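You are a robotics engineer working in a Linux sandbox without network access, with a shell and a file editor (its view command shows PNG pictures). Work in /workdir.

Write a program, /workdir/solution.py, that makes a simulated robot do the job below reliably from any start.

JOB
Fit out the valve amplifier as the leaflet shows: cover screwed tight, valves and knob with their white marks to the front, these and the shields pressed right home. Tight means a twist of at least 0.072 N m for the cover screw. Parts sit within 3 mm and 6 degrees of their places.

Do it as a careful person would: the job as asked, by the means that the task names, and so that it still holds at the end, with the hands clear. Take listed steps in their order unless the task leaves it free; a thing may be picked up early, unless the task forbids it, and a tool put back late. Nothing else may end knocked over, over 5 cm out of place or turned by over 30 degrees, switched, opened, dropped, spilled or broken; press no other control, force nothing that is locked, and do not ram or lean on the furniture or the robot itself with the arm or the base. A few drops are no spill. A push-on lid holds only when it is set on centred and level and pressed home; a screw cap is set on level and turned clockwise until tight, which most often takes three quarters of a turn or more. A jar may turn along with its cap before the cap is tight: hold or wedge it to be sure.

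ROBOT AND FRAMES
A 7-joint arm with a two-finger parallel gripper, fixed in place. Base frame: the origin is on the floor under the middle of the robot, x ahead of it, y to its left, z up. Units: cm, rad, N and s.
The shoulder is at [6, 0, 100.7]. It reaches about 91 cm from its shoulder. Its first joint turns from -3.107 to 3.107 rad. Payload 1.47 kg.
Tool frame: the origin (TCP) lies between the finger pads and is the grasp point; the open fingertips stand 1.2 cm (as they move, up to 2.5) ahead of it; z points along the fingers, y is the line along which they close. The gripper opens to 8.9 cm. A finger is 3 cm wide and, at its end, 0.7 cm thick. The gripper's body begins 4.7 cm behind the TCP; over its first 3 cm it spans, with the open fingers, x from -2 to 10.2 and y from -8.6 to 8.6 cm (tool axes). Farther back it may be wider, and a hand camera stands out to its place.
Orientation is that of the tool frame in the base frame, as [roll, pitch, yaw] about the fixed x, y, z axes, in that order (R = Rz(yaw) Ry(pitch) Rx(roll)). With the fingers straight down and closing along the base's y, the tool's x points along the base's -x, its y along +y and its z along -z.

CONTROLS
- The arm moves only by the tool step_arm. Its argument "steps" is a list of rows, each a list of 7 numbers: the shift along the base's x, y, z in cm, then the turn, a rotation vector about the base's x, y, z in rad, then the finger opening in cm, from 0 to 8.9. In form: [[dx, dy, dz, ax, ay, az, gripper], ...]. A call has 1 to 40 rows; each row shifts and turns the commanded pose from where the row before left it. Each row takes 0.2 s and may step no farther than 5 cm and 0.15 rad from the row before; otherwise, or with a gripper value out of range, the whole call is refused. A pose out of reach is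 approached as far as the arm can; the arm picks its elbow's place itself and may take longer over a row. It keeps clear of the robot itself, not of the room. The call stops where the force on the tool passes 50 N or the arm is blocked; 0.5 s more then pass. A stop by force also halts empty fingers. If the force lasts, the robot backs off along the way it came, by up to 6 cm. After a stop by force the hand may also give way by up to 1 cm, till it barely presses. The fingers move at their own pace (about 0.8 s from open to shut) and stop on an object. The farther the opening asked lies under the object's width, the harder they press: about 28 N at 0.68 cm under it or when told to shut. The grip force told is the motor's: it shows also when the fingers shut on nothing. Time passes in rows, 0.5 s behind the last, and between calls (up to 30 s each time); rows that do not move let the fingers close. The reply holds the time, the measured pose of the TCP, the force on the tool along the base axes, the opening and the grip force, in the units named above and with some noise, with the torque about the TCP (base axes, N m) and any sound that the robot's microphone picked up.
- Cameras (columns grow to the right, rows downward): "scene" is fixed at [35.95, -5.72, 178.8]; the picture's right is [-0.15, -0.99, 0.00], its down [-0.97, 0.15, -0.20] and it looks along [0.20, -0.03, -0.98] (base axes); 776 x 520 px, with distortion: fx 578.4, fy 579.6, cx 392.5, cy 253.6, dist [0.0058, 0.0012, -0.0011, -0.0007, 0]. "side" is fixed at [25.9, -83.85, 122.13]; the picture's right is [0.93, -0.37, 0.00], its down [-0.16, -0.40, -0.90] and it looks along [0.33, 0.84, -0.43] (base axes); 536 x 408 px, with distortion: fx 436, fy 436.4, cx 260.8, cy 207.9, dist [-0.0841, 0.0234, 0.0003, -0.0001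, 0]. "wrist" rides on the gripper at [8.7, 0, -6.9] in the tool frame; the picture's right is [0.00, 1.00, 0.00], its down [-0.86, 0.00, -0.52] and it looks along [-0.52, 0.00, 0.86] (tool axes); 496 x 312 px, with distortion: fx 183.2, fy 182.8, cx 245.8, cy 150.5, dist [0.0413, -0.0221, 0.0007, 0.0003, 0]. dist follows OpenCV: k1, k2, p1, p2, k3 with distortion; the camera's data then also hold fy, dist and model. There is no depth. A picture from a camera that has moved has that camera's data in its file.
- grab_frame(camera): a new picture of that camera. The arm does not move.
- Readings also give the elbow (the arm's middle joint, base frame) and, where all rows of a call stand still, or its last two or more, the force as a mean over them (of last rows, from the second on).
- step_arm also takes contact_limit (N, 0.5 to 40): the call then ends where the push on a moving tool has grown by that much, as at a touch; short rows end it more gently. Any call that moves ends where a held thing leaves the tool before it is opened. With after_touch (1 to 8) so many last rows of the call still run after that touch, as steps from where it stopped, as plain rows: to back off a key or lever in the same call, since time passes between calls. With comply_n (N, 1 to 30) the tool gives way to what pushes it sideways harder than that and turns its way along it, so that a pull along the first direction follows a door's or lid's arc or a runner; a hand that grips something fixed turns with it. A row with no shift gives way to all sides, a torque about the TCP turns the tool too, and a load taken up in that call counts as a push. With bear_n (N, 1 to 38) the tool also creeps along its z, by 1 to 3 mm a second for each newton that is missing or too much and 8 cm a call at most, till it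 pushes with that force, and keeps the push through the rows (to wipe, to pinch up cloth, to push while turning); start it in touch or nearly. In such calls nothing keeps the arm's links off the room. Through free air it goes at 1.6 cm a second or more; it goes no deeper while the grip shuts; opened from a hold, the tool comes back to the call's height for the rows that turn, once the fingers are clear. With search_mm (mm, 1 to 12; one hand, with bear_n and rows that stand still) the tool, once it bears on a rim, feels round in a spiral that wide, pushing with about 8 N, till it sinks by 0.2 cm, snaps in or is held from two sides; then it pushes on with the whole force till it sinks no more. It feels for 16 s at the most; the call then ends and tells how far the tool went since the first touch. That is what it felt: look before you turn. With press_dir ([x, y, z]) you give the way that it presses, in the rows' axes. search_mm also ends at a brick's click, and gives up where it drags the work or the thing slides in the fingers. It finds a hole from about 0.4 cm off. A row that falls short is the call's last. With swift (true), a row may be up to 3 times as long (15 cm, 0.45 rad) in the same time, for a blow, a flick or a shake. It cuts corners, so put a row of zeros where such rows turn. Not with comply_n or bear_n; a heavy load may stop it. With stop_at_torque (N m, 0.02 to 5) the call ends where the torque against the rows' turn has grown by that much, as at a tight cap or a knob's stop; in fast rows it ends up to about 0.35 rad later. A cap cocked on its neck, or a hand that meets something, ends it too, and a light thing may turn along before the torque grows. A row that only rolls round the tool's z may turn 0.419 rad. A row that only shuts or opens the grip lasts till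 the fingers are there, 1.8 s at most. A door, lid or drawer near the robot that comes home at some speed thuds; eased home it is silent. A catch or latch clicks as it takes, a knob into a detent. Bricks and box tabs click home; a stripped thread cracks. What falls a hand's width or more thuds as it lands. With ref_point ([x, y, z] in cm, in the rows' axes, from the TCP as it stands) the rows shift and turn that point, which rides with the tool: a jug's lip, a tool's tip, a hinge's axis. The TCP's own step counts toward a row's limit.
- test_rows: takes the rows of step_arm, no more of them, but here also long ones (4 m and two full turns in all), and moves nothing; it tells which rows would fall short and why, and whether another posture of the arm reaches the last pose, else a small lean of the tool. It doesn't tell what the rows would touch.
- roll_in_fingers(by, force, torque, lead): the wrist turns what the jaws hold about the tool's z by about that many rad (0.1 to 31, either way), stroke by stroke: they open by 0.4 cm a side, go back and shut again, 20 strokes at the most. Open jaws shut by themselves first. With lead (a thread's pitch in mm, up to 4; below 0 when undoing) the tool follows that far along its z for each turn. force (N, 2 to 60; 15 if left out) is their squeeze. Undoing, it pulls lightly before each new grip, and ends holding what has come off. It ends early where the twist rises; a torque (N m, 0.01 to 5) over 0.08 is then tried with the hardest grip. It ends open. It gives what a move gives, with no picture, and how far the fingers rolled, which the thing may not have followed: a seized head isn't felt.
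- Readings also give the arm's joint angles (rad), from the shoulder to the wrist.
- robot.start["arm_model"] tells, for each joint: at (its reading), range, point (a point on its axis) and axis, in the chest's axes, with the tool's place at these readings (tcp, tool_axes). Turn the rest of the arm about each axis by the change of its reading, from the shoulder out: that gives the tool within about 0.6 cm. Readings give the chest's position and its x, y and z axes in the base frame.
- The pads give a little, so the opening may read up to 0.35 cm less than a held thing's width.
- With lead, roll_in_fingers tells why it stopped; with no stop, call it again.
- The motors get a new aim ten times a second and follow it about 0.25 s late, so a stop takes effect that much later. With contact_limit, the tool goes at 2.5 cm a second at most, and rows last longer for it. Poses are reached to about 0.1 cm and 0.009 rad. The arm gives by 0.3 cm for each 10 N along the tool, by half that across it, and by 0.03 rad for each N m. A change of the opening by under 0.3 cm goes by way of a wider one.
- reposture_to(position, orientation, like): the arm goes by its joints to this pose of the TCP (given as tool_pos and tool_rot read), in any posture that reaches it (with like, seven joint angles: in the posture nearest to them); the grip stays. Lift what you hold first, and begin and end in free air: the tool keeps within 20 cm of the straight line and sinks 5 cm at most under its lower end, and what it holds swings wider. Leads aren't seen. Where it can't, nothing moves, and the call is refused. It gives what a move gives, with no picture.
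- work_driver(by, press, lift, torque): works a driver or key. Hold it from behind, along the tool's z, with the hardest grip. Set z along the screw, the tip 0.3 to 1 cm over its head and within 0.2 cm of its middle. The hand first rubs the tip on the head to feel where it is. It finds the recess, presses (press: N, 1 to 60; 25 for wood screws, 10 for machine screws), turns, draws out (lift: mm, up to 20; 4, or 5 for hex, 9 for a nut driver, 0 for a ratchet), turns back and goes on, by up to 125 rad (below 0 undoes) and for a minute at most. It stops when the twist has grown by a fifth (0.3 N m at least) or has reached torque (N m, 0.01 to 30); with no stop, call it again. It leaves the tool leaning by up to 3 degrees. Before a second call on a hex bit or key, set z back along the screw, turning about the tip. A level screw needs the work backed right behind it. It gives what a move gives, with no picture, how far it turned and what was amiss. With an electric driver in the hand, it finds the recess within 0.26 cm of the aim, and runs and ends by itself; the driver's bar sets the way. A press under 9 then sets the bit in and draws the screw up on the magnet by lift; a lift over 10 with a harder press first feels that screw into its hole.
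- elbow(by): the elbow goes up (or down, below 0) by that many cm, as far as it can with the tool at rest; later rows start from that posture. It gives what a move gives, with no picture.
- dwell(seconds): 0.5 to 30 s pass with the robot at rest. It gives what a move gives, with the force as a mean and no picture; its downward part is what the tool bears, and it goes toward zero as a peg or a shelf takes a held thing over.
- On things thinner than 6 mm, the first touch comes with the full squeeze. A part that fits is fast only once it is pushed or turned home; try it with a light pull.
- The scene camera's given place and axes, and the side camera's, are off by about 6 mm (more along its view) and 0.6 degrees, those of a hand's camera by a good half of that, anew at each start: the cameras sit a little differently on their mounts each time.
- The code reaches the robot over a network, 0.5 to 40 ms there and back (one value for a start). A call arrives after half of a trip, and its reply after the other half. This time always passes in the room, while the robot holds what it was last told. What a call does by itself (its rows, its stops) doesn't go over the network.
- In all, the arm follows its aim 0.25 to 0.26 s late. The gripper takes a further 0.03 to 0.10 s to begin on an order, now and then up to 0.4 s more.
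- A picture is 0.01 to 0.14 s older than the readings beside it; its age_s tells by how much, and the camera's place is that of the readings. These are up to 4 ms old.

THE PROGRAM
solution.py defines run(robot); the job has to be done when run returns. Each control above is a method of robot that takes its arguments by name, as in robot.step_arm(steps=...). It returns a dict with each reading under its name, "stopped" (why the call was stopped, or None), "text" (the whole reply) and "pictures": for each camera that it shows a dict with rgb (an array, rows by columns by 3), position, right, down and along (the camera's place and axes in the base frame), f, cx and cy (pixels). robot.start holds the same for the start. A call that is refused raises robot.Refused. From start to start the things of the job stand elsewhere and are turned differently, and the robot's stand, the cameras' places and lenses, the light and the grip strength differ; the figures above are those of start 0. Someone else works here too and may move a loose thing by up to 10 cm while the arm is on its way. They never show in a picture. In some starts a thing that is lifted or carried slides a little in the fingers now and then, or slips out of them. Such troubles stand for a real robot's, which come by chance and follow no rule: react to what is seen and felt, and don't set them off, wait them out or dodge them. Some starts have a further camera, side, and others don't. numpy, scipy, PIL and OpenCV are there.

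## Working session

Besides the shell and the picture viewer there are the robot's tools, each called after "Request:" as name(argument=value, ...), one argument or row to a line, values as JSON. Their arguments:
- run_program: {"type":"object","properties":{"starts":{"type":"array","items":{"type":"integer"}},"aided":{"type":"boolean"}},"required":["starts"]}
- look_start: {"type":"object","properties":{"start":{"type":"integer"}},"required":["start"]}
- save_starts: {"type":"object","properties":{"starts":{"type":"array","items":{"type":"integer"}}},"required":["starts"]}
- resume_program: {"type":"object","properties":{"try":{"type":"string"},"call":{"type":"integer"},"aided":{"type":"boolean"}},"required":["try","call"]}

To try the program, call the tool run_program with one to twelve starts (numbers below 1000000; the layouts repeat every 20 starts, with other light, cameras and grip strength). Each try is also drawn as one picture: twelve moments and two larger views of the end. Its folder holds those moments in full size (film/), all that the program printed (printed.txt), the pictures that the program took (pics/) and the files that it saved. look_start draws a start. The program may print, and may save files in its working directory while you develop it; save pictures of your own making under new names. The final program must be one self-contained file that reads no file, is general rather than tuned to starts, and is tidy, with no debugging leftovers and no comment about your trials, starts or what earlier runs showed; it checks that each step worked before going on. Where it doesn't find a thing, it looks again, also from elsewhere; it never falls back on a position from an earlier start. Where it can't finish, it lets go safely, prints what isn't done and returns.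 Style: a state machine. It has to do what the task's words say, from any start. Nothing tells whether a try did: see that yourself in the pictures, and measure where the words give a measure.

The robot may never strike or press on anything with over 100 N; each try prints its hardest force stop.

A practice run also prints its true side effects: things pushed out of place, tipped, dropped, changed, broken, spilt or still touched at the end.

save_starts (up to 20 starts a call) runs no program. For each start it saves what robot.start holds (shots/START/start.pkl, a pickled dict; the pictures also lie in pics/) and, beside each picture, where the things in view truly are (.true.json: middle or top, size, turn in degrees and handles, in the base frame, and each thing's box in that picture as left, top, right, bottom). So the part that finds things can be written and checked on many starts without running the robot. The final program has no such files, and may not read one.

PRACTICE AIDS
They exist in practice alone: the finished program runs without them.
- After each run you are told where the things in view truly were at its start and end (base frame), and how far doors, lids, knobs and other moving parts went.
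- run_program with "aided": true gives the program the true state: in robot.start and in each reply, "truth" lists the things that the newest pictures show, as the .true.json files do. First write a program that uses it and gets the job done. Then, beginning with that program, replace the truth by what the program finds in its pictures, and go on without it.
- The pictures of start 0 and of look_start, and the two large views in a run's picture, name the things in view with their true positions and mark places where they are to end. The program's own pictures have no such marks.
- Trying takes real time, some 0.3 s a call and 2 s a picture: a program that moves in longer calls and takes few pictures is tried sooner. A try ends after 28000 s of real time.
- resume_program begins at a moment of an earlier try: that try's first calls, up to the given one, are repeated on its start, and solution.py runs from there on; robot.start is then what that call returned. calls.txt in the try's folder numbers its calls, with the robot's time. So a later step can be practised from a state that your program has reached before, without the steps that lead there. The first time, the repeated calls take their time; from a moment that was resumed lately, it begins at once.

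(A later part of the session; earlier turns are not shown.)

```bash
cd /workdir; cat src/b_plan.py
```

```text
# --------------------------------------------------------------------------------------------------- planning

MAX_ROLL = 2.8          # the last joint stays inside this
LOW_GAP = 2.0           # how far a carried part keeps off what it passes
CLUTTER = 2.0           # height of what may lie on the bench unseen
MAKESHIFT = 20.0        # cost of a pose that is taken only where nothing else will do
LEANS = np.radians([0, 7, -7, 13, -13, 19, -19, 25, -25, 32, -32, 40, -40])
TOOL_LEANS = np.radians(np.arange(0, 81, 5))
# Leans and spins for taking a fallen part: the first four can tumble it, the others only move it to a better place.
PINCHES = np.radians([(60, 0), (50, 0), (-30, 180), (-40, 180),
                      *itertools.product((0, 13, -13, 22, -22), (0, 180, 90, -90))])
# How far off its middle and how much higher than usual each kind may be held where room is short.
SHIFTS = {kind: ((0.0,), (0.0,)) for kind in KINDS} | {
    'cover': ((0.0, 1.0, -1.0, 2.0, -2.0, 3.0, -3.0), (0.0, 0.7, 1.4)), 'knob': ((0.0, 0.9, -0.9), (0.0, 0.3, 0.6)),
    'tool': ((0.0, 1.2), (0.0,))}


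def hand_spheres(opening):
    """Spheres (x, y, z, radius) in the tool frame that fill out the hand."""
    half, tip = opening / 2, tip_length(opening)
    spheres = [(0, 0, -7.0, 2.5), (0, 0, -17, 4.5), (0, 0, -22, 4.8),
               (9.3, 0, -8, 2.1), (6, 0, -10.6, 1.3), (-4.2, 0, -9.4, 2.0), (-4.2, 0, -11.4, 2.0)]
    pivot, knuckle = np.array([half + 1.1, tip - 4.4]), np.array([4.2 + 0.72 * half, tip - 6.7 - 0.28 * half])
    for side in (-1, 1):
        spheres += [(x, side * (half + out), tip - back, r) for x in (-1.0, 1.0)
                    for out, back, r in ((0.35, 0.5, 0.5), (0.45, 1.5, 0.65), (0.6, 2.7, 0.8))]
        spheres += [(0, side * y, z, 1.55) for y, z in (pivot, (pivot + knuckle) / 2, knuckle, (knuckle + (4.5, -9.5)) / 2)]
        spheres += [(0, side * y, z, r) for y, z, r in ((2.9, -6.9, 2.5), (2.3, -9.8, 3.1), (1.6, -12.8, 3.7))]
    return np.array(spheres, float)


def prism_gaps(points, prisms):
    """Level distance from points to the outlines of upright prisms, one column for each prism."""
    dx, dy = points[..., 0, None] - prisms[:, 0], points[..., 1, None] - prisms[:, 1]
    c, s = np.cos(prisms[:, 2]), np.sin(prisms[:, 2])
    u, v = np.abs(c * dx + s * dy) - prisms[:, 3], np.abs(c * dy - s * dx) - prisms[:, 4]
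    return np.hypot(np.maximum(u, 0), np.maximum(v, 0)) + np.minimum(np.maximum(u, v), 0) - prisms[:, 5]


class Kinematics:
    """The arm with its elbow straight up, solved for many poses at once."""

    def __init__(self, start):
        model, chest = start['arm_model'], np.array(start['chest axes']).T
        points = np.array(model['point']) @ chest.T + start['chest position']
        tcp = chest @ model['tcp'] + start['chest position']
        self.shoulder, elbow, wrist = points[1], points[3], points[5]
        self.upper, self.fore = np.linalg.norm(elbow - self.shoulder), np.linalg.norm(wrist - elbow)
        self.fore_skew = math.acos(unit(wrist - elbow) @ unit(chest @ model['axis'][4]))
        self.upper_skew = math.acos(unit(elbow - self.shoulder) @ unit(chest @ model['axis'][2]))
        local = Rotation.from_euler('xyz', start['tool_rot']).inv().apply(wrist - tcp)
        self.hand, self.offset = -local[2], math.hypot(*local[:2])
        self.roll_zero = model['at'][6] + math.atan2(local[1], local[0])

    def azimuth(self, point):
        return math.atan2(point[1] - self.shoulder[1], point[0] - self.shoulder[0])

    def polar(self, pose, roll=0.0):
        """Azimuth, radius, height, yaw from the azimuth (wound as the last joint's roll tells), tilt."""
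        azimuth, radius = self.azimuth(pose), math.dist(pose[:2], self.shoulder[:2])
        return np.array([azimuth, radius, pose[2], wrap(pose[3] - azimuth + roll) - roll, pose[4]])

    def from_polar(self, polar):
        azimuth, radius, z, yaw, tilt = np.moveaxis(polar, -1, 0)
        return np.stack([self.shoulder[0] + radius * np.cos(azimuth), self.shoulder[1] + radius * np.sin(azimuth),
                         z, yaw + azimuth, tilt], -1)

    def solve(self, poses):
        """Joint angles, the wrist's place and the reach that is left, for each pose."""
        axes = tool_axes(poses[:, 3], poses[:, 4])
        along = axes[:, :, 2]
        hub = poses[:, :3] - self.hand * along
        forward = unit((hub - self.shoulder) * [1, 1, 0])
        for _ in range(10):
            out = unit(forward - along * np.sum(forward * along, 1, keepdims=True))
            wrist = hub - self.offset * out
            x, y, z = (wrist - self.shoulder).T
            span = np.sqrt(x * x + y * y + z * z)
            reached = np.minimum(span, self.upper + self.fore - 1e-3)
            rise, base = np.arcsin(z / span), np.arctan2(y, x)
            at_wrist = np.arccos(np.clip((self.fore ** 2 + reached ** 2 - self.upper ** 2) / (2 * self.fore * reached), -1, 1))
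            slope = rise - at_wrist - self.fore_skew
            forward = np.stack([np.cos(base) * np.cos(slope), np.sin(base) * np.cos(slope), np.sin(slope)], 1)
        at_shoulder = np.arcsin(np.clip(np.sin(at_wrist) * self.fore / self.upper, -1, 1))
        left = np.stack([-np.sin(base), np.cos(base), 0 * base], 1)
        hinge = unit(np.cross(forward, along))
        joints = np.stack([
            base, math.pi / 2 - rise - at_shoulder - self.upper_skew, 0 * base,
            at_shoulder + at_wrist + self.upper_skew + self.fore_skew,
            np.arctan2(np.sum(np.cross(left, hinge) * forward, 1), np.sum(left * hinge, 1)),
            np.arccos(np.clip(np.sum(forward * along, 1), -1, 1)),
            wrap(self.roll_zero - np.arctan2(-np.sum(out * axes[:, :, 1], 1), -np.sum(out * axes[:, :, 0], 1)))], 1)
        return joints, wrist, self.upper + self.fore - span

    @staticmethod
    def strain(joints, spare):
        """0 for an easy posture, 1 at the edge of what the arm follows well."""
        return np.maximum.reduce([(3.0 - spare) / 2.5, (0.65 - joints[:, 5]) / 0.3, (joints[:, 3] - 2.6) / 0.3,
                                  (np.abs(joints[:, 6]) - MAX_ROLL + 0.3) / 0.3, (np.abs(joints[:, 4]) - 1.2) / 0.5,
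                                  0 * spare])


class Planner:
    """Chooses holds and paths that the arm can follow and that keep the hand off the known things."""

    def __init__(self, kinematics, world):
        self.kin, self.world = kinematics, world
        self.whim = 0.0         # chance added to all costs, so that a step that has failed is tried in another way
        self.dice = np.random.default_rng(0)

    def judge(self, poses, spheres, prisms):
        """Strain, clearance from known things and clearance from unknown ground, for each pose."""
        joints, wrist, spare = self.kin.solve(poses)
        centres = poses[:, None, :3] + np.einsum('nij,kj->nki', tool_axes(poses[:, 3], poses[:, 4]), spheres[:, :3])
        centres, radii = np.concatenate([centres, wrist[:, None]], 1), np.r_[spheres[:, 3], 7.0]
        aside, above = prism_gaps(centres, prisms), centres[..., 2, None] - prisms[:, 6]
        gaps = np.hypot(np.maximum(aside, 0), np.maximum(above, 0)) + np.minimum(np.maximum(aside, above), 0)
        large = radii > 1.5
        unknown = self.world.unknown_gaps(centres[:, large], self.kin.shoulder) - radii[large]
        return self.kin.strain(joints, spare), (gaps.min(2) - radii).min(1), unknown.min(1), joints[:, 6]

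    def cost(self, poses, spheres, prisms, least=0.15):
        """Cost of each of several short runs of poses; infinite where the hand cannot go."""
        strain, gap, unknown, _ = (a.reshape(poses.shape[:2]) for a in self.judge(poses.reshape(-1, 5), spheres, prisms))
        strain, gap, unknown = strain.max(1), gap.min(1), unknown.min(1)
        cost = 2 * strain ** 2 + 3 * np.maximum(1.3 - gap, 0) ** 2 + 0.4 * np.maximum(0.5 - unknown, 0)
        cost += MAKESHIFT * ((strain > 1) | (gap < least)) + self.whim * self.dice.random(len(cost))
        return np.where((strain > 1.15) | (gap < least - 0.3), np.inf, cost)

    def hover(self, grasp, thing):
        """The pose from which the hand looks at a thing and goes in to it."""
        top = max(thing.foot[2] + KINDS[thing.kind].height + 5.0, self.world.bench + 11.5)
        way = UP if thing.kind in FALLEN else -tool_axes(*grasp[3:])[:, 2] / math.cos(grasp[4])
        return shifted(grasp, way * (top - grasp[2]))

    def choose_hold(self, thing, place):
        """The cheapest hold that serves both where the thing stands and at its place, after its cost."""
        spins = np.radians(np.arange(-180, 180, {'cover': 180, 'tool': 90}.get(thing.kind, 10)))
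        leans, places = (TOOL_LEANS, HEADS) if thing.kind == 'tool' else (LEANS, [place])
        spheres, prisms = hand_spheres(Hold.planned(thing.kind, 0.0, 0.0).opening), self.world.prisms_at(thing)
        best, pull_out = (math.inf, None), self.world.pull_out(thing)
        for extra, aside, higher in sorted((0.15 * a * a + 0.7 * h, a, h) for a, h in itertools.product(*SHIFTS[thing.kind])):
            if extra >= best[0]:
                break
            holds, picks = [], []
            for lean, spin in itertools.product(leans, spins):
                hold = Hold.planned(thing.kind, lean, spin, aside, higher)
                grasp = hold.pose(thing.foot, thing.yaw)
                if hold.bite() > 0.4:
                    hover = self.hover(grasp, thing)
                    holds.append(hold)
                    picks.append([grasp, (2 * grasp + hover) / 3, hover, shifted(grasp, UP * pull_out)])
            if not holds:
                continue
            cost = self.cost(np.array(picks), spheres, prisms) + extra
            cost += [self.own_cost(hold) + 0.05 * abs(self.kin.polar(pick[0])[3]) for hold, pick in zip(holds, picks)]
            for index in np.argsort(cost):
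                if cost[index] < best[0]:
                    setting = max(self.choose_yaw(holds[index], each)[1] for each in places)
                    best = min(best, (cost[index] + setting, holds[index]), key=lambda option: option[0])
        return best

    @staticmethod
    def own_cost(hold):
        """An upright hand is best, but its camera should see a valve's stripe, and the screwdriver's top and side."""
        leaning = 0.006 * (math.degrees(hold.lean) - 22.0 * (hold.kind == 'tool')) ** 2
        return leaning + (hold.spin ** 2 + 6 * max(abs(hold.spin) - 0.5, 0) ** 2) * (hold.kind in VALVES)

    def choose_yaw(self, hold, place):
        """The part's yaw at its place, where that is free, and the cost of setting it there."""
        if place.turn is None:
            yaws = hold.spin + np.radians(np.arange(-180, 180, 15))
        else:
            yaws = self.world.chassis.yaw + place.turn + np.array([0.0, math.pi] if place.kind == 'cover' else [0.0])
        stages = ((place.home - 0.3, -0.35 * (place.kind == 'tool')), (place.meet, 0.0), (place.clear + 2.0, 0.0))
        poses = np.array([[hold.pose(self.world.site(place) + UP * height, yaw + turn) for height, turn in stages] for yaw in yaws])
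        cost = self.cost(poses, hand_spheres(hold.opening), self.world.prisms(around=place))
        cost += 0.05 * np.abs([self.kin.polar(run[0])[3] for run in poses])
        return float(yaws[np.argmin(cost)]), float(cost.min())

    def pinch_cost(self, hold, foot, yaws, prisms, loaded=False):
        """Cost of a hold on a fallen part at each of some yaws. The wrist, which may be low, had best stay over known ground."""
        poses = np.array([hold.pose(foot, yaw) for yaw in yaws])
        spheres = np.r_[hand_spheres(hold.opening), hold.spheres()[::2] if loaded else np.zeros((0, 4))]
        cost = self.cost(poses[:, None] + np.outer((0.0, 3.0, 8.0), (0, 0, 1, 0, 0)), spheres, prisms)
        wrists = poses[:, :3] - self.kin.hand * tool_axes(poses[:, 3], poses[:, 4])[:, :, 2]
        return cost + 0.25 * hold.tumbles * self.world.away(wrists).clip(0.0) + [0.2 * abs(self.kin.polar(pose)[3]) for pose in poses]

    def choose_pinch(self, thing):
        """The cheapest hold by which a fallen part can be taken and set down: cost, hold, and the part with that hold's yaw."""
        yaws = thing.yaw + np.linspace(0.0, 2 * math.pi, FALLEN[thing.kind][3], endpoint=False)
        prisms, options, best = self.world.prisms_at(thing), [], (math.inf, None, thing)
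        for pinch, aside, snug in itertools.product(PINCHES, (0.0, 0.5, -0.5, 1.0, -1.0), (False, True)):
            hold = Hold.pinch(thing.kind, *pinch, aside, snug)
            by_ends = hold.width != KINDS[thing.kind].width
            if hold.width < 8.3 and not (aside and (hold.tumbles or by_ends)):
                cost = self.pinch_cost(hold, thing.foot, yaws, prisms) + 3.0 * (not hold.tumbles) + 1.5 * by_ends + abs(aside) + snug
                options.append((cost.min(), hold, replace(thing, yaw=yaws[np.argmin(cost)])))
        for cost, hold, part in sorted(options, key=lambda option: option[0])[:10]:
            if cost + 0.5 < best[0]:
                best = min(best, (cost + self.choose_rest(hold, thing.foot)[0], hold, part), key=lambda option: option[0])
        return best

    def choose_rest(self, hold, start):
        """Cost, spot and hand pose for setting a fallen part down. If it only gets moved, there must be room to tumble it there."""
        yaws, best = np.radians(np.arange(-180, 180, 15)), (math.inf, None, None)
        for extra, spot in sorted(self.world.free_spots(start), key=lambda option: option[0]):
            if extra >= best[0]:
                break
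            prisms = self.world.prisms_at(Thing(hold.kind, spot))
            cost = extra + self.pinch_cost(hold.tumbled(), spot, yaws, prisms, loaded=True)
            if not hold.tumbles and cost.min() < best[0]:
                cost += np.min([self.pinch_cost(Hold.pinch(hold.kind, *pinch), spot, yaws, prisms) for pinch in PINCHES[:4]], axis=0)
            best = min(best, (cost.min(), spot, hold.tumbled().pose(spot, yaws[np.argmin(cost)])), key=lambda option: option[0])
        return best

    def choose_press(self, hold, place, yaw):
        """The shut fingertips on a part at its place, as upright as the arm's reach allows."""
        for lean in np.linspace(0.0, hold.lean, 4):
            press = Hold.press(hold.kind, lean, hold.spin)
            poses = np.array([[press.pose(self.world.site(place) + UP * height, yaw) for height in (place.home, place.meet + 1)]])
            if self.cost(poses, hand_spheres(0.0), self.world.prisms(around=place))[0] < MAKESHIFT:
                break
        return press

    def choose_take(self, thing, place):
        """Cost and hold for a part that may have fallen over, and the part with that hold's yaw."""
        return self.choose_pinch(thing) if thing.kind in FALLEN else (*self.choose_hold(thing, place), thing)

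    def choose_drag(self, thing, place):
        """The shut fingertips on a hemmed-in part and a shift that gives it more room, or None.
< truncated lines 234-236 >
...sms_at(thing), [], (2 * MAKESHIFT, None)
        outline = np.array([thing.point(u, v) for u, v in square(1.0, 5)[:, :2] * np.add(shape.half, 0.7 * shape.radius)])
        holds = [Hold.press(thing.kind, *angles) for angles in itertools.product(LEANS, np.radians(np.arange(-180, 180, 30)))]
        poses, walls = np.array([hold.pose(thing.foot, thing.yaw) for hold in holds]), prisms[prisms[:, 6] > thing.foot[2]]
        for angle, length in itertools.product(range(0, 360, 180 if 'lying' in thing.kind else 20), (2.5, 4.0, 6.0, 8.0)):
            shift = length * rot_z(thing.yaw + math.radians(angle))[:, 0]
            gaps = prism_gaps(outline + np.linspace(0.0, 1.0, 9)[:, None, None] * shift, walls).min(1)
            if (gaps > np.minimum(gaps[0], 0.0) - 0.2).all() and self.world.bears(thing.foot + shift):
                crowding = (np.maximum(5.0 - gaps, 0.0) ** 2).sum(1)
                stages = np.c_[[UP * 5.0, np.zeros(3), shift, shift + UP * 5.0], np.zeros((4, 2))]
                costs = self.cost(poses[:, None] + stages, hand_spheres(0.0), prisms) + 6.0 * poses[:, 4] ** 2
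                options.append((0.3 * (costs.min() + crowding[-1] - crowding[0] + abs(length - 4.0)), holds[np.argmin(costs)], shift))
        for cost, hold, shift in sorted(options, key=lambda option: option[0])[:6]:
            cost += min(self.choose_take(replace(thing, foot=thing.foot + shift), place)[0], 2 * MAKESHIFT)
            best = min(best, (cost, (hold, shift)), key=lambda option: option[0])
        return best[1]

    def view(self, target, start, height, side=None, slant=0.4, yaws=np.arange(-2.5, 2.6, 0.5), tilts=(0.0, 0.3, -0.3, 0.6)):
        """A pose near start with the camera about that high over the target, and by that slant to that side of it."""
        azimuth, poses, extras = self.kin.azimuth(target), [], []
        for yaw, tilt, off, higher in itertools.product(yaws, tilts, (0.4, 0.2, 0.6), (0.0, 4.0, -4.0)):
            axes = tool_axes(azimuth + yaw, tilt)
            sight = axes @ [-off, 0.0, 1.0]
            camera = target + sight / sight[2] * (height + higher)
            pose = np.r_[camera - axes @ CAMERA_IN_TOOL, azimuth + yaw, tilt]
            extra = 0.02 * math.dist(pose[:3], start[:3]) + 0.25 * abs(yaw - self.kin.polar(start)[3])
            extra += 0.5 * abs(tilt) + 1.5 * abs(off - 0.4) + 0.1 * abs(higher) + 5 * max(0.8 + sight[2] / np.linalg.norm(sight), 0)
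            extra += 0.15 * max(self.world.away(pose[:3] - self.kin.hand * axes[:, 2]) - 12.0, 0.0)
            if side is not None:
                extra += 0.5 * np.linalg.norm((camera - target)[:2] - slant * height * rot_z(side)[:2, 0])
            poses.append([pose])
            extras.append(extra)
        cost = self.cost(np.array(poses), hand_spheres(8.9), self.world.prisms(), least=2.0) + extras
        if not np.isfinite(cost.min()):
            raise NoWay('there is no pose to look from')
        return poses[np.argmin(cost)][0]

    def between(self, corners, pace=3.2):
        """Poses along the legs that join polar corners, one for each row of a move."""
        poses = []
        for a, b in zip(corners, corners[1:]):
            d = b - a
            length = math.sqrt((d[0] * max(a[1], b[1])) ** 2 + d[1] ** 2 + d[2] ** 2)
            count = math.ceil(max(length / pace, math.hypot(d[3] + d[0], d[4]) / 0.125) - 1e-6)
            poses += [a + d * k / count for k in range(1, count + 1)]
        return self.kin.from_polar(np.array(poses or [corners[-1]]))

    def route(self, start, roll, goal, spheres, held):
        """A path that keeps clear, or None. A part is carried low where that can be done."""
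        ends, prisms = np.array([start, goal]), self.world.prisms()
        end_strain, end_gap, _, _ = self.judge(ends, spheres, prisms)
        a, b = self.kin.polar(start, roll), self.kin.polar(goal)

        def wanted_gap(path, margin, axes=3):
            away = np.linalg.norm(path[:, None, :axes] - ends[:, :axes], axis=2)
            return np.minimum((end_gap + 0.25 * away).min(1), margin)

        def best_of(paths, margin, per_height):
            best = (math.inf, None)
            for path in sorted(paths, key=len):
                if 0.03 * len(path) >= best[0]:
                    break
                strain, gap, unknown, rolls = self.judge(path, spheres, prisms)
                wanted = wanted_gap(path, margin)
                allowed = np.interp(np.arange(len(path)), (4, 16), (max(end_strain[0] + 0.1, 1.2), 1.2))
                jumps = np.abs(np.diff(rolls))[3:]
                if (strain > allowed).any() or (jumps > 0.6).any() or (gap < wanted_gap(path, 0.8, 2) - 0.3).any():
                    continue
                cost = 0.03 * len(path) + 1.5 * max((wanted - gap).max(), 0) + 0.3 * max(-unknown.min(), 0)
                cost += 10.0 * max(strain.max() - max(*end_strain, 1.0), 0)
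                best = min(best, (cost + per_height * (path[:, 2] - ends[:, 2].min()).sum(), path), key=lambda option: option[0])
            return best[1]

        path = None
        if held not in (None, 'tool'):
            tracks = [np.r_[[start], self.between(corners, 1.5)] for corners in self.tracks(a, b)]
            path = best_of([self.skim(track, ends, spheres, prisms, wanted_gap(track, LOW_GAP, 2)) for track in tracks], LOW_GAP, 0.01)
        return best_of(map(self.between, self.arches(a, b, held == 'tool')), 3.0, 0.0) if path is None else path

    @staticmethod
    def arches(a, b, steady):
        """Polar corners of ways that go up, across and down; steady ones keep the tilt."""
        yield [a, b]
        for rise, radius, early in itertools.product((0, 3, 6, 10, 14, 19), (99, 98, 68, 62, 54, 45), (0.0, 0.5, 1.0)):
            if (radius < 98 and radius >= max(a[1], b[1])) or (early and radius == 99):
                continue
            height, sides = max(a[2], b[2]) + rise, []
            for end in (a, b):
                straight = np.r_[end[:2], end[2] + early * (height - end[2]), end[3:]]
                upright = radius < 99 and not steady
                sides.append([end, straight, np.r_[end[0], min(end[1], radius), height, end[3], end[4] * (not upright)]])
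            yield sides[0] + sides[1][::-1]

    def tracks(self, a, b):
        """Polar corners of level ways: the direct one, and those over the free ends of the chassis' deck."""
        b = np.r_[b[:2], a[2], b[3:]]
        yield [a, b]
        for u, v in itertools.product((-7.0, -1.0), (-14.0, 14.0)):
            spot = self.world.chassis.point(u, v)
            before, after = (math.dist(spot[:2], self.kin.from_polar(end)[:2]) for end in (a, b))
            middle = a + (b - a) * before / (before + after)
            yield [a, np.r_[self.kin.polar(np.r_[spot, 0.0, 0.0])[:2], middle[2:]], b]

    def skim(self, track, ends, spheres, prisms, aside):
        """Raise a level track, in ramps, over all that it passes closer than aside, and join it to its ends."""
        centres = track[:, None, :3] + np.einsum('nij,kj->nki', tool_axes(track[:, 3], track[:, 4]), spheres[:, :3])
        passed = prism_gaps(centres, prisms) - spheres[:, 3, None] < np.maximum(aside - 0.05, 0.0)[:, None, None]
        ground = np.where(passed, prisms[:, 6], 0.0).max(2).clip(self.world.bench + CLUTTER)
        needed = track[:, 2] + (ground + LOW_GAP + spheres[:, 3] - centres[..., 2]).max(1)
        needed[[0, -1]] = np.maximum(needed[[0, -1]], ends[:, 2])
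        rows = np.arange(len(track))
        path = np.c_[track[:, :2], (needed - 2.0 * np.abs(rows[:, None] - rows)).max(1), track[:, 3:]]
        up, down = (np.linspace(low, high, 1 + math.ceil((high[2] - low[2]) / 2.0))
                    for low, high in ((ends[0], path[0]), (np.r_[ends[1, :3], path[-1, 3:]], path[-1])))
        return np.r_[up[1:], path[1:], down[::-1][1:]]


class World:
    """What is known of the bench."""

    def __init__(self):
        self.chassis = None
        self.loose = []         # holders, and the parts that stand by themselves
        self.emptied = set()    # the holders' holes that parts were taken from
        self.fitted = []        # places that have their part
        self.visited = []       # outlines of parts that were taken away: free ground

    @property
    def bench(self):
        return BENCH_Z if self.chassis is None else self.chassis.foot[2]

    def site(self, place):
        return self.chassis.point(place.u, place.v, DECK)

    def at_home(self, place, chassis=None):
        chassis = chassis or self.chassis
        return Thing(place.kind, chassis.point(place.u, place.v, DECK + place.home), chassis.yaw + (place.turn or 0.0))

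    def contents(self, holder):
        return [Thing(kind, holder.point(*at), wrap(holder.yaw + math.pi), hole=(holder.kind, number))
                for number, (kind, *at) in enumerate(HOLES.get(holder.kind, ())) if (holder.kind, number) not in self.emptied]

    def seats(self, kind):
        """How a part may stand that has fallen onto a place for its kind, or back into a hole of its holder."""
        places = [place for place in PLACES if place.kind == kind and place not in self.fitted]
        seats = [self.at_home(replace(place, home=height)) for place in places for height in {place.home, place.meet}]
        return seats + [Thing(kind, holder.point(*at)) for holder in self.loose
                        for number, (of, *at) in enumerate(HOLES.get(holder.kind, ())) if of == kind and (holder.kind, number) in self.emptied]

    def unfitted(self):
        return self.loose + [thing for holder in self.loose for thing in self.contents(holder)]

    def of_kind(self, kind):
        return [thing for thing in self.unfitted() if thing.kind == kind]

    def wanted(self, kind):
        """How many things of a kind should stand about."""
        return 1 if kind in HOLES else sum(place.kind == kind and place not in self.fitted for place in PLACES)

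    def lacks(self, kind):
        """Whether too few things of a kind are known, not counting those that were looked for in vain."""
        return sum(thing.score > 0 for thing in self.of_kind(kind)) < self.wanted(kind)

    def doubt(self, kind):
        for thing in self.of_kind(kind):
            thing.score = 0.0

    def is_free(self, thing, others):
        """Whether a thing could stand there, beside the chassis and these others."""
        prisms = np.array([other.prism() for other in [self.chassis, *others]])
        return prism_gaps(thing.foot, prisms).min() > 0.3 * KINDS[thing.kind].width

    def merge(self, kind, found, picture):
        """Take new finds as the last word. Former ones stay while too few are known, first those that are out of view."""
        former = [thing for thing in self.of_kind(kind) if all(math.dist(thing.foot, new.foot) > 3.0 for new in found)]
        former.sort(key=lambda thing: (thing.score == 0, bool(picture.shows(thing.foot))))
        self.loose = [thing for thing in self.loose if thing.kind != kind] + (found + former)[:self.wanted(kind)]

    def take(self, part):
        self.loose = [thing for thing in self.loose if not thing.is_like(part)]
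        self.emptied.add(part.hole)
        if part.kind != 'tool':
            self.visited.append(part.prism())

    def restore(self, part):
        self.emptied.discard(part.hole)
        if part.hole is None:
            self.loose.append(part)

    def ground(self, points, without=None):
        """The points of the known things' tops, or of the bench, that lie over or under these."""
        prisms = self.prisms(without)
        return np.c_[points[:, :2], np.where(prism_gaps(points, prisms) < 0, prisms[:, 6], 0.0).max(1).clip(self.bench)]

    def bears(self, foot):
        """Whether there surely is ground under a foot: a thing's top, or the bench between things or behind the chassis."""
        known = [*self.prisms()[:-1], *self.visited, replace(self.chassis, foot=self.chassis.point(12.0, 0.0)).prism()]
        corners = np.float32([(x, y) + rot_z(yaw)[:2, :2] @ (u * (a + r), v * (b + r))
                              for x, y, yaw, a, b, r, _ in known for u, v, _ in square(0.9, 2)])
        return abs(self.ground(foot[None])[0, 2] - foot[2]) < 0.3 and cv2.pointPolygonTest(cv2.convexHull(corners), foot[:2], True) > 0

    def free_spots(self, near):
        """Spots to set a part down on, after their costs: where parts were taken from, and the open stretches of the deck."""
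        spots = [(0.3 * math.hypot(*shift), self.ground(np.array([outline[:3] + shift]))[0])
                 for outline in self.visited for shift in np.r_[circle(3.0, 6), np.zeros((1, 3))]]
        spots = [(cost, spot) for cost, spot in spots if spot[2] == self.bench]
        spots += [(1.0, self.chassis.point(u, side * v, DECK)) for u, v in OPEN_DECK for side in (-1, 1)]
        return [(cost + 0.02 * math.dist(spot, near), spot) for cost, spot in spots]

    def pull_out(self, thing):
        """How far a part must rise straight up to be free of what it stands in."""
        return max(self.ground(thing.foot[None], thing)[0, 2] - thing.foot[2], 0.0) + 1.0

    def hole_offset(self, cover, place):
        """How far the cover's hole is off the post at a screw's place."""
        return (cover.point(place.v, 0.0) - self.site(place))[:2]

    def prisms(self, without=None, around=None):
        """Outlines (x, y, yaw, half sizes, radius, top) of the obstacles, less those that the hand works at."""
        rows = [thing.prism() for thing in self.unfitted() if not thing.is_like(without)]
        own = [(*self.chassis.point(u, v)[:2], self.chassis.yaw, a, b, r, self.bench + DECK + h) for u, v, a, b, r, h in FIXTURES]
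        own += [self.at_home(place).prism() for place in self.fitted] + [self.chassis.prism()]
        if around is not None:
            own = [row for row in own if prism_gaps(self.site(around), np.array([row]))[0] > 0]
        return np.array(rows + own + [(0.0, 0.0, 0.0, 0.0, 0.0, 500.0, self.bench - 1.5)])

    def prisms_at(self, thing):
        """The obstacles for a hand that takes a thing; its fingertips may come close to what that stands on."""
        rows = self.prisms(without=thing)
        rows[(prism_gaps(thing.foot, rows) < 0) & (rows[:, 6] < thing.foot[2] + 1.2), 6] -= 1.5
        return rows

    def away(self, points):
        """How far points are out over ground that is not known."""
        known = [thing.prism() for thing in self.loose if 'stand' not in thing.kind]
        return prism_gaps(points, np.array(known + self.visited + [self.chassis.prism()])).min(-1) - 4.0

    def unknown_gaps(self, points, shoulder):
        """Behind the work, ground that is not known is taken to rise like a leaning leaflet."""
        behind = np.linalg.norm(points[..., :2] - shoulder[:2], axis=-1) - math.dist(self.chassis.foot[:2], shoulder[:2]) - 14.0
        over = points[..., 2] - self.bench
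        return np.maximum((over - 2.2 * np.minimum(self.away(points), behind)) / 2.42, over - 32.0)
```

```bash
cd /workdir; cat src/c_see.py; cat dev/t36.py; cat dev/x17.py
```

```text
# ----------------------------------------------------------------------------------------------------- vision

GREY, BLACK, WHITE, STEEL = (105, 104, 102), (22, 22, 22), (215, 215, 215), (175, 175, 175)
CREAM, WOOD, GREEN, COPPER = (190, 178, 138), (175, 128, 78), (72, 102, 88), (175, 95, 45)
TO_FEATURES = np.array([[1 / 3, 1 / 3, 1 / 3], [0.8, 0.0, -0.8], [-0.8, 1.6, -0.8]], np.float32)
TOOL_COLOURS = {'stand': (28, 62, 150), 'other stand': (200, 150, 20)}
# Radii of a valve's base at its side, foot and neck; radius and height of its silvered cap's rim, and of the disc under that.
VALVE_LOOKS = {'rectifier': (1.66, 1.58, 1.48, (1.25, 10.5), (1.1, 8.65)), 'driver': (1.51, 1.47, 1.42, (1.02, 8.72), (0.9, 7.2)),
               'power': (1.64, 1.55, 1.45, (1.36, 12.18), (1.38, 10.1))}
SLOTS = np.arange(-3, 4) * 0.7
WALL = 0.2              # thickness of the cover
TOOL_SKIRT = 11.5       # height of the lower edge of the screwdriver's body over its tip


def features(rgb):
    """Log brightness, warmth and greenness: exposure and colour cast only shift them."""
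    return cv2.transform(np.log(np.asarray(rgb, np.float32) + 12.0), TO_FEATURES)


class Picture:
    """A camera's picture with its place, which a mount correction (shift and turn in its own axes) amends."""

    def __init__(self, data, place, mount=np.zeros(6)):
        self.rgb = np.asarray(data['rgb'])
        self.focal = np.array([data['f'], data.get('fy', data['f'])])
        self.centre = np.array([data['cx'], data['cy']])
        self.dist = np.array(data.get('dist', np.zeros(5)), float)
        self.given = (np.array(place, float), np.array([data['right'], data['down'], data['along']], float).T)
        self.remount(mount)
        self.features = features(self.rgb)
        sharp, mean = (cv2.GaussianBlur(self.rgb.astype(np.float32), (0, 0), blur) for blur in (0.6, 3.0))
        self.slopes = [cv2.transform(cv2.Sobel(sharp, -1, *order, scale=1 / 8) / (mean + 12.0), TO_FEATURES)
                       for order in ((1, 0), (0, 1))]
        self.free = np.ones(self.rgb.shape[:2], np.uint8)

    def remount(self, mount):
        place, axes = self.given
        self.place = place + axes @ mount[:3]
        self.axes = axes @ Rotation.from_rotvec(mount[3:]).as_matrix()

    def project(self, points, precision=np.float32):
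        """Pixels of points; those that the lens cannot show fall outside the picture."""
        local = (np.asarray(points, float) - self.place) @ self.axes
        depth = np.maximum(local[..., 2], 1e-3)
        x, y = local[..., 0] / depth, local[..., 1] / depth
        r2, (k1, k2, p1, p2) = x * x + y * y, self.dist[:4]
        gain = 1 + r2 * (k1 + k2 * r2)
        pixels = np.stack([x * gain + 2 * p1 * x * y + p2 * (r2 + 2 * x * x),
                           y * gain + p1 * (r2 + 2 * y * y) + 2 * p2 * x * y], -1) * self.focal + self.centre
        return np.where((r2 < 2.9)[..., None], pixels, -50.0).astype(precision)

    def on_level(self, pixel, z):
        """The point at height z that a pixel shows."""
        matrix = np.array([[self.focal[0], 0, self.centre[0]], [0, self.focal[1], self.centre[1]], [0, 0, 1.0]])
        ray = self.axes @ np.r_[cv2.undistortPoints(np.array([[pixel]], float), matrix, self.dist).ravel(), 1.0]
        return self.place + ray * (z - self.place[2]) / ray[2]

    def mask_out(self, centres, radii):
        """Mark what these spheres of the robot hide."""
        for centre, radius in zip(centres, radii):
            sight = unit(centre - self.place)
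            side = unit(np.cross(sight, self.axes[:, 1]))
            rim = self.project([centre + radius * (math.cos(a) * side + math.sin(a) * np.cross(sight, side))
                                for a in np.arange(0, 2 * math.pi, 0.4)])
            rim = rim[rim[:, 0] != -50.0]
            if len(rim) > 2:
                cv2.fillConvexPoly(self.free, np.round(rim).astype(np.int32), 0)

    def mask_thing(self, thing, margin):
        """Mark what a thing hides, and a margin round it."""
        shape = KINDS[thing.kind]
        u, v = np.add(shape.half, shape.radius + margin)
        corners = self.project([thing.point(*corner) for corner in itertools.product((-u, u), (-v, v), (0.0, shape.height))])
        cv2.fillConvexPoly(self.free, cv2.convexHull(np.round(corners).astype(np.int32)), 0)

    def edges(self):
        return np.sqrt(sum((slope ** 2).sum(2) for slope in self.slopes))

    def sample(self, image, points):
        """Values of an image at points, which are arranged in rows and columns."""
        return cv2.remap(image, self.project(points), None, cv2.INTER_LINEAR)

    def shows(self, points):
        pixels = self.project(np.reshape(points, (1, -1, 3)))
        return cv2.remap(self.free, pixels, None, cv2.INTER_NEAREST).reshape(np.shape(points)[:-1]) > 0

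    def plan(self, centre, half, step):
        """The level plane through centre seen from above: columns along x, rows along y; and where it is in view."""
        ticks = np.arange(-round(half / step), round(half / step) + 1) * step
        points = centre + np.stack([*np.meshgrid(ticks, ticks), np.zeros((len(ticks),) * 2)], -1)
        pixels = self.project(points)
        blur = 0.45 * step * self.focal[0] / np.linalg.norm(centre - self.place)
        image = cv2.GaussianBlur(self.features, (0, 0), blur) if blur > 0.5 else self.features
        view, seen = cv2.remap(image, pixels, None, cv2.INTER_LINEAR), cv2.remap(self.free, pixels, None, cv2.INTER_NEAREST) > 0
        view[~seen] = np.median(view[seen], axis=0) if seen.any() else 0.0
        return view, seen


class Sketch:
    """A small drawing of a thing from above, in its own axes, to be matched with a plan view."""
    FINE = 4

    def __init__(self, half_u, half_v, step, ground):
        self.step, self.count = step, np.array([round(half_u / step), round(half_v / step)])
        columns, rows = (2 * self.count + 1) * self.FINE
        self.canvas = np.full((rows, columns, 3), ground, np.uint8)

    def fill(self, points, colour):
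        pixels = (np.asarray(points) / self.step + self.count + 0.5) * self.FINE - 0.5
        cv2.fillConvexPoly(self.canvas, cv2.convexHull(np.round(pixels * 16).astype(np.int32)), colour, cv2.LINE_8, 4)

    def box(self, u, v, half_u, half_v, colour, to=(0.0, 0.0)):
        corners = np.array([(u + a * half_u, v + b * half_v) for a in (-1, 1) for b in (-1, 1)])
        self.fill(np.r_[corners, corners + to], colour)

    def disc(self, u, v, radius, colour, to=(0.0, 0.0)):
        """A disc, drawn out toward another centre where an upright cylinder is seen at a slant."""
        ring = circle(radius, 24)[:, :2] + (u, v)
        self.fill(np.r_[ring, ring + to], colour)

    def template(self):
        small = cv2.resize(self.canvas, tuple(2 * self.count + 1), interpolation=cv2.INTER_AREA)
        return features(cv2.GaussianBlur(small, (0, 0), 0.6))


def circle(radius, count, z=0.0):
    angles = np.arange(count) * 2 * math.pi / count
    return np.stack([radius * np.cos(angles), radius * np.sin(angles), np.full(count, z)], 1)


def sketch(kind, step, slant, tool=None):
    """The template of a kind and the height that it lies at; slant is how things shift per cm of height over it."""
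    slant = np.asarray(slant)
    if kind == 'chassis':
        art = Sketch(11.0, 16.0, step, GREY)
        art.box(0, 0, 10, 15, GREEN)
        for place in PLACES:
            if place.kind in VALVES:
                art.disc(place.u, place.v, 1.6, (150, 148, 140) if place.kind == 'driver' else (200, 195, 175))
        for v in (-11.8, 11.8):
            art.box(*(np.array([6.6, v]) + 3 * slant), 3.0, 3.0, BLACK)
        art.box(*(np.array([6.6, 0.0]) + 3 * slant), 2.2, 1.3, COPPER)
        art.box(*(np.array([6.6, 0.0]) + 4 * slant), 1.1, 2.5, (70, 70, 72))
    elif kind == 'rack':
        art = Sketch(11.7, 7.2, step, GREY)
        art.box(0, 0, 10.5, 6, WOOD)
        for valve, u, v, _ in HOLES[kind]:
            art.disc(u, v, 0.85 * KINDS[valve].radius, (100, 92, 80), slant * (KINDS[valve].height - 3.0))
    elif kind == 'block':
        art = Sketch(4.8, 2.9, step, GREY)
        art.box(0, 0, 3.6, 1.8, WOOD)
    elif kind in TOOL_COLOURS:
        art = Sketch(8.7, 8.7, step, GREY)
        art.box(0, 0, 5.25, 3.5, (120, 85, 50), -6.5 * slant)
        art.box(0, 0, 5.25, 3.5, WOOD)
        art.disc(0, 0, 0.5, (90, 65, 40))
        if tool is not None:
            art.box(*(4.5 * slant), 2.2, 2.2, tool, 13.5 * slant)
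    elif kind == 'cover':
        art = Sketch(5.6, 3.4, step, GREY)
        art.box(0, 0, 5, 2.8, CREAM)
        for u in SLOTS:
            art.box(u, 0, 0.15, 1.7, (45, 42, 35))
        for u in (-3.9, 3.9):
            art.disc(u, 0, 0.3, (60, 55, 45))
    elif kind == 'shield':
        art = Sketch(2.7, 2.7, step, GREY)
        art.disc(0, 0, 2.05, STEEL)
        art.disc(0, 0, 0.9, (70, 70, 70))
    else:
        art = Sketch(2.8, 2.8, step, GREY)
        art.disc(0, 0, 1.35, (32, 32, 32), -1.8 * slant)
    return art.template()


SEARCH = {   # plan step, yaw step in degrees, yaw range in degrees
    'chassis': (0.5, 5, 360), 'rack': (0.4, 5, 360), 'block': (0.25, 6, 180), 'stand': (0.3, 6, 180),
    'other stand': (0.3, 6, 180), 'cover': (0.2, 6, 180), 'shield': (0.2, 1, 1), 'knob': (0.2, 1, 1)}


def search(picture, kind, centre, half, count=3, colour=None):
    """The best matches of a kind within half of centre, which gives the height that it stands at."""
    step, turn, span = SEARCH[kind]
    shape = KINDS[kind]
    level = np.asarray(centre, float) + UP * shape.height
    view, seen = picture.plan(level, half + step * math.hypot(*sketch(kind, step, np.zeros(2)).shape[:2]) / 2, step)
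    size, middle = view.shape[0], (view.shape[0] - 1) / 2
    slant = (level - picture.place)[:2] / (picture.place[2] - level[2]) * (half < 20)
    found, apart = [], min(0.9 * shape.width, 6.0)
    for yaw in np.radians(np.arange(0, span, turn)):
        axes = rot_z(yaw)[:2, :2]
        to_view = np.c_[axes, middle - axes @ [middle, middle]]
        turned = cv2.warpAffine(view, to_view, (size, size), flags=cv2.INTER_LINEAR | cv2.WARP_INVERSE_MAP,
                                borderMode=cv2.BORDER_REPLICATE)
        template = sketch(kind, step, slant @ axes, colour)
        scores = match(turned, template)
        for _ in range(count):
            _, score, _, (column, row) = cv2.minMaxLoc(scores)
            pixel = to_view @ np.r_[peak(scores, row, column) + (np.array(template.shape[1::-1]) - 1) / 2, 1.0]
            offset = (pixel - middle) * step
            if np.abs(offset).max() <= half and seen[round(pixel[1]), round(pixel[0])]:
                found.append(Thing(kind, np.asarray(centre, float) + np.r_[offset, 0.0], wrap(yaw), score))
            cv2.circle(scores, (column, row), round(apart / step), -1.0, -1)
    best = []
    for thing in sorted(found, key=lambda t: -t.score):
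        if all(math.dist(thing.foot, other.foot) > apart or (span > 180 and abs(wrap(thing.yaw - other.yaw)) > 2.0)
               for other in best):
            best.append(thing)
    return best[:count]


def search_stand(picture, kind, centre, half):
    """Matches of a stand with its electric screwdriver, which shows as a large blue or yellow patch."""
    step, stands = 0.4, []
    view, seen = picture.plan(centre + UP * 16.0, half, step)
    warmth = view[..., 1] - np.median(view[..., 1])
    mask = warmth < -0.55 if kind == 'stand' else (warmth > 0.85) & (view[..., 2] > 0.35)
    mask = cv2.morphologyEx((mask & seen).astype(np.uint8), cv2.MORPH_OPEN, np.ones((4, 4), np.uint8))
    _, _, stats, middles = cv2.connectedComponentsWithStats(mask)
    for area, middle in zip(stats[1:, cv2.CC_STAT_AREA] * step ** 2, middles[1:]):
        if 11.0 < area < 130.0:
            near = centre + np.r_[(middle - (len(view) - 1) / 2) * step, 0.0]
            stands += search(picture, kind, near, 6.0, 1, TOOL_COLOURS[kind])
    return [stand for stand in stands if stand.score > 0.45]


def match(view, template):
    """Normalised correlation, damped where the view has far less contrast than the template."""
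    rows, columns = template.shape[:2]
    centred = template - template.mean((0, 1))
    product = cv2.matchTemplate(view - view.mean((0, 1)), centred, cv2.TM_CCORR)
    mean, square = (cv2.blur(image, (columns, rows), anchor=(0, 0))[:product.shape[0], :product.shape[1]]
                    for image in (view, view * view))
    own = float((centred ** 2).sum(2).mean())
    spread = np.maximum((square - mean * mean).sum(2), 0) + 0.04 * own
    return product / (rows * columns * np.sqrt(spread * own))


def peak(scores, row, column):
    """Column and row of a maximum, to a fraction of a pixel."""
    def vertex(line, at):
        if not 0 < at < len(line) - 1:
            return at
        a, b, c = line[at - 1:at + 2]
        return at + float(np.clip((a - c) / min(2 * (a - 2 * b + c), -1e-9), -0.5, 0.5))
    return np.array([vertex(scores[row], column), vertex(scores[:, column], row)])
exec(open('dev/t21.py').read().split("if __name__")[0])
C=[]
for run in sorted(os.path.basename(r) for r in glob.glob('runs/056_*')):
    groups={}
    for e in log(run)['log']:
        if e['state']=='inspect': groups.setdefault(e['spot'][0],[]).append(e)
    for n,es in groups.items():
        T={tuple(x['centre']):x for e in es for x in e['truth'] if x['name']=='cover screw'}
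        spot=es[0]['spot'][1]; x=min(T.values(),key=lambda x:math.dist(x['centre'][:2],spot[:2]),default=None)
        if x and math.dist(x['centre'][:2],spot[:2])>1.6: x=None
        C.append(dict(name=f'{run[-3:]}.{n}',es=es,spot=spot,x=x))
pickle.dump(C,open('/tmp/screws.pkl','wb'))
print(len(C),sum(c['x'] is not None for c in C)); print([c['x'] for c in C if c['x']][0])
rows=[]
for c in C:
    if not c['x']: continue
    Ps=[restore(e)[3] for e in c['es']]; ims=[]
    for P in Ps:
        d=math.dist(P.place,c['x']['centre']); im=crop(P,np.array(c['x']['centre']),24,120); im=np.clip(im*(110/max(np.median(im),40)),0,255).astype(np.uint8); cv2.putText(im,f'{d:.0f}',(2,115),0,0.4,(0,255,255)); ims.append(im)
    cv2.putText(ims[0],f"{c['name']} t{c['x']['tilt']}",(2,12),0,0.4,(255,255,0)); rows.append(np.hstack(ims+[0*ims[0]]*(4-len(ims))))
rows+=[0*rows[0]]*(-len(rows)%3)
save('a',np.vstack([np.hstack(rows[i:i+3]) for i in range(0,len(rows),3)]))
# drop screws; close views at the novelty spots and at the true spot
def experiment(spy, job):
    arm = job.arm; rng = np.random.default_rng(int(abs(spy.start['pictures']['scene']['position'][0] * 1000)))
    carry = job.carry
    def dropping():
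        kind = job.place.kind
        if kind != 'screw': return carry()
        spy.state = 'drop'
        job.yaw, _ = job.planner.choose_yaw(job.hold, job.place)
        sp = np.r_[hand_spheres(arm.gap), job.hold.spheres()]
        path = job.planner.route(arm.pose, arm.joints[6], job.over(job.place.clear + 2.0), sp, kind)
        k = min(int(rng.integers(4, 22)), len(path) - 2)
        rows = arm.rows_through(path); shut = arm.opening
        if rng.random() < 0.55:
            arm.step(rows[:k]); job.rise_to(arm.position[2] + 1.0)
            arm.step([np.r_[0, 0, 0.2, arm.axes[:, 1] * 0.08 * rng.choice([-1, 1])]] * int(rng.integers(1, 4)))
            arm.fingers(2.0); at = arm.position
            job.rise_to(job.world.bench + 22); p = arm.pose; p[4] = 0; arm.line(p, pace=2)
        else:
            steps = [[*map(float, r), float(shut if i < k else KINDS[kind].width + 0.8)] for i, r in enumerate(rows[:k + 5])]
            arm.note(spy.step_arm(steps=steps)); at = path[k + 1, :3]
            arm.opening = KINDS[kind].width + 0.8; job.rise_to(job.world.bench + 20)
        job.holding = False; job.lost = at
        job.seek()
        spots = [s for s, r in job.spots if r < 2]
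        T = [np.array(x['centre']) for x in spy.truth if x['name'] == 'cover screw' and not any(math.dist(x['centre'][:2], t.foot[:2]) < 0.3 for t in job.world.of_kind('screw')) and not any(math.dist(x['centre'], o) < 0.3 for o in OLD)]
        OLD.extend(T)
        print('case', [np.round(t, 1).tolist() for t in T], [round(min([math.dist(s[:2], t[:2]) for t in T] + [99]), 2) for s in spots])
        for t in T:
            if min([math.dist(s[:2], t[:2]) for s in spots] + [99]) > 1.2: spots.append(job.world.ground(np.array([t + rng.normal(0, 0.25, 3)]))[0])
        arm.opening = 8.9
        for spot in spots:
            spy.state = 'inspect'; spy.spot = (spy.n, spot, 1.35)
            job.raise_elbow()
            sides = job.kin.azimuth(spot) + np.array([2.3, 0.8, -0.8, -2.3]) * math.copysign(1.0, -arm.joints[6])
            for side in sides:
                try:
                    job.go(job.planner.view(spot, arm.pose, 10.0, side, 0.7, tilts=(0.0, 0.3, -0.3, -0.55))); job.eyes.hand()
                except Trouble as e: print('no view', e)
        job.lost = None; job.rise_to(job.world.bench + 22)
        return job.step_done()
    job.carry = dropping
    job.run()
OLD = []
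```

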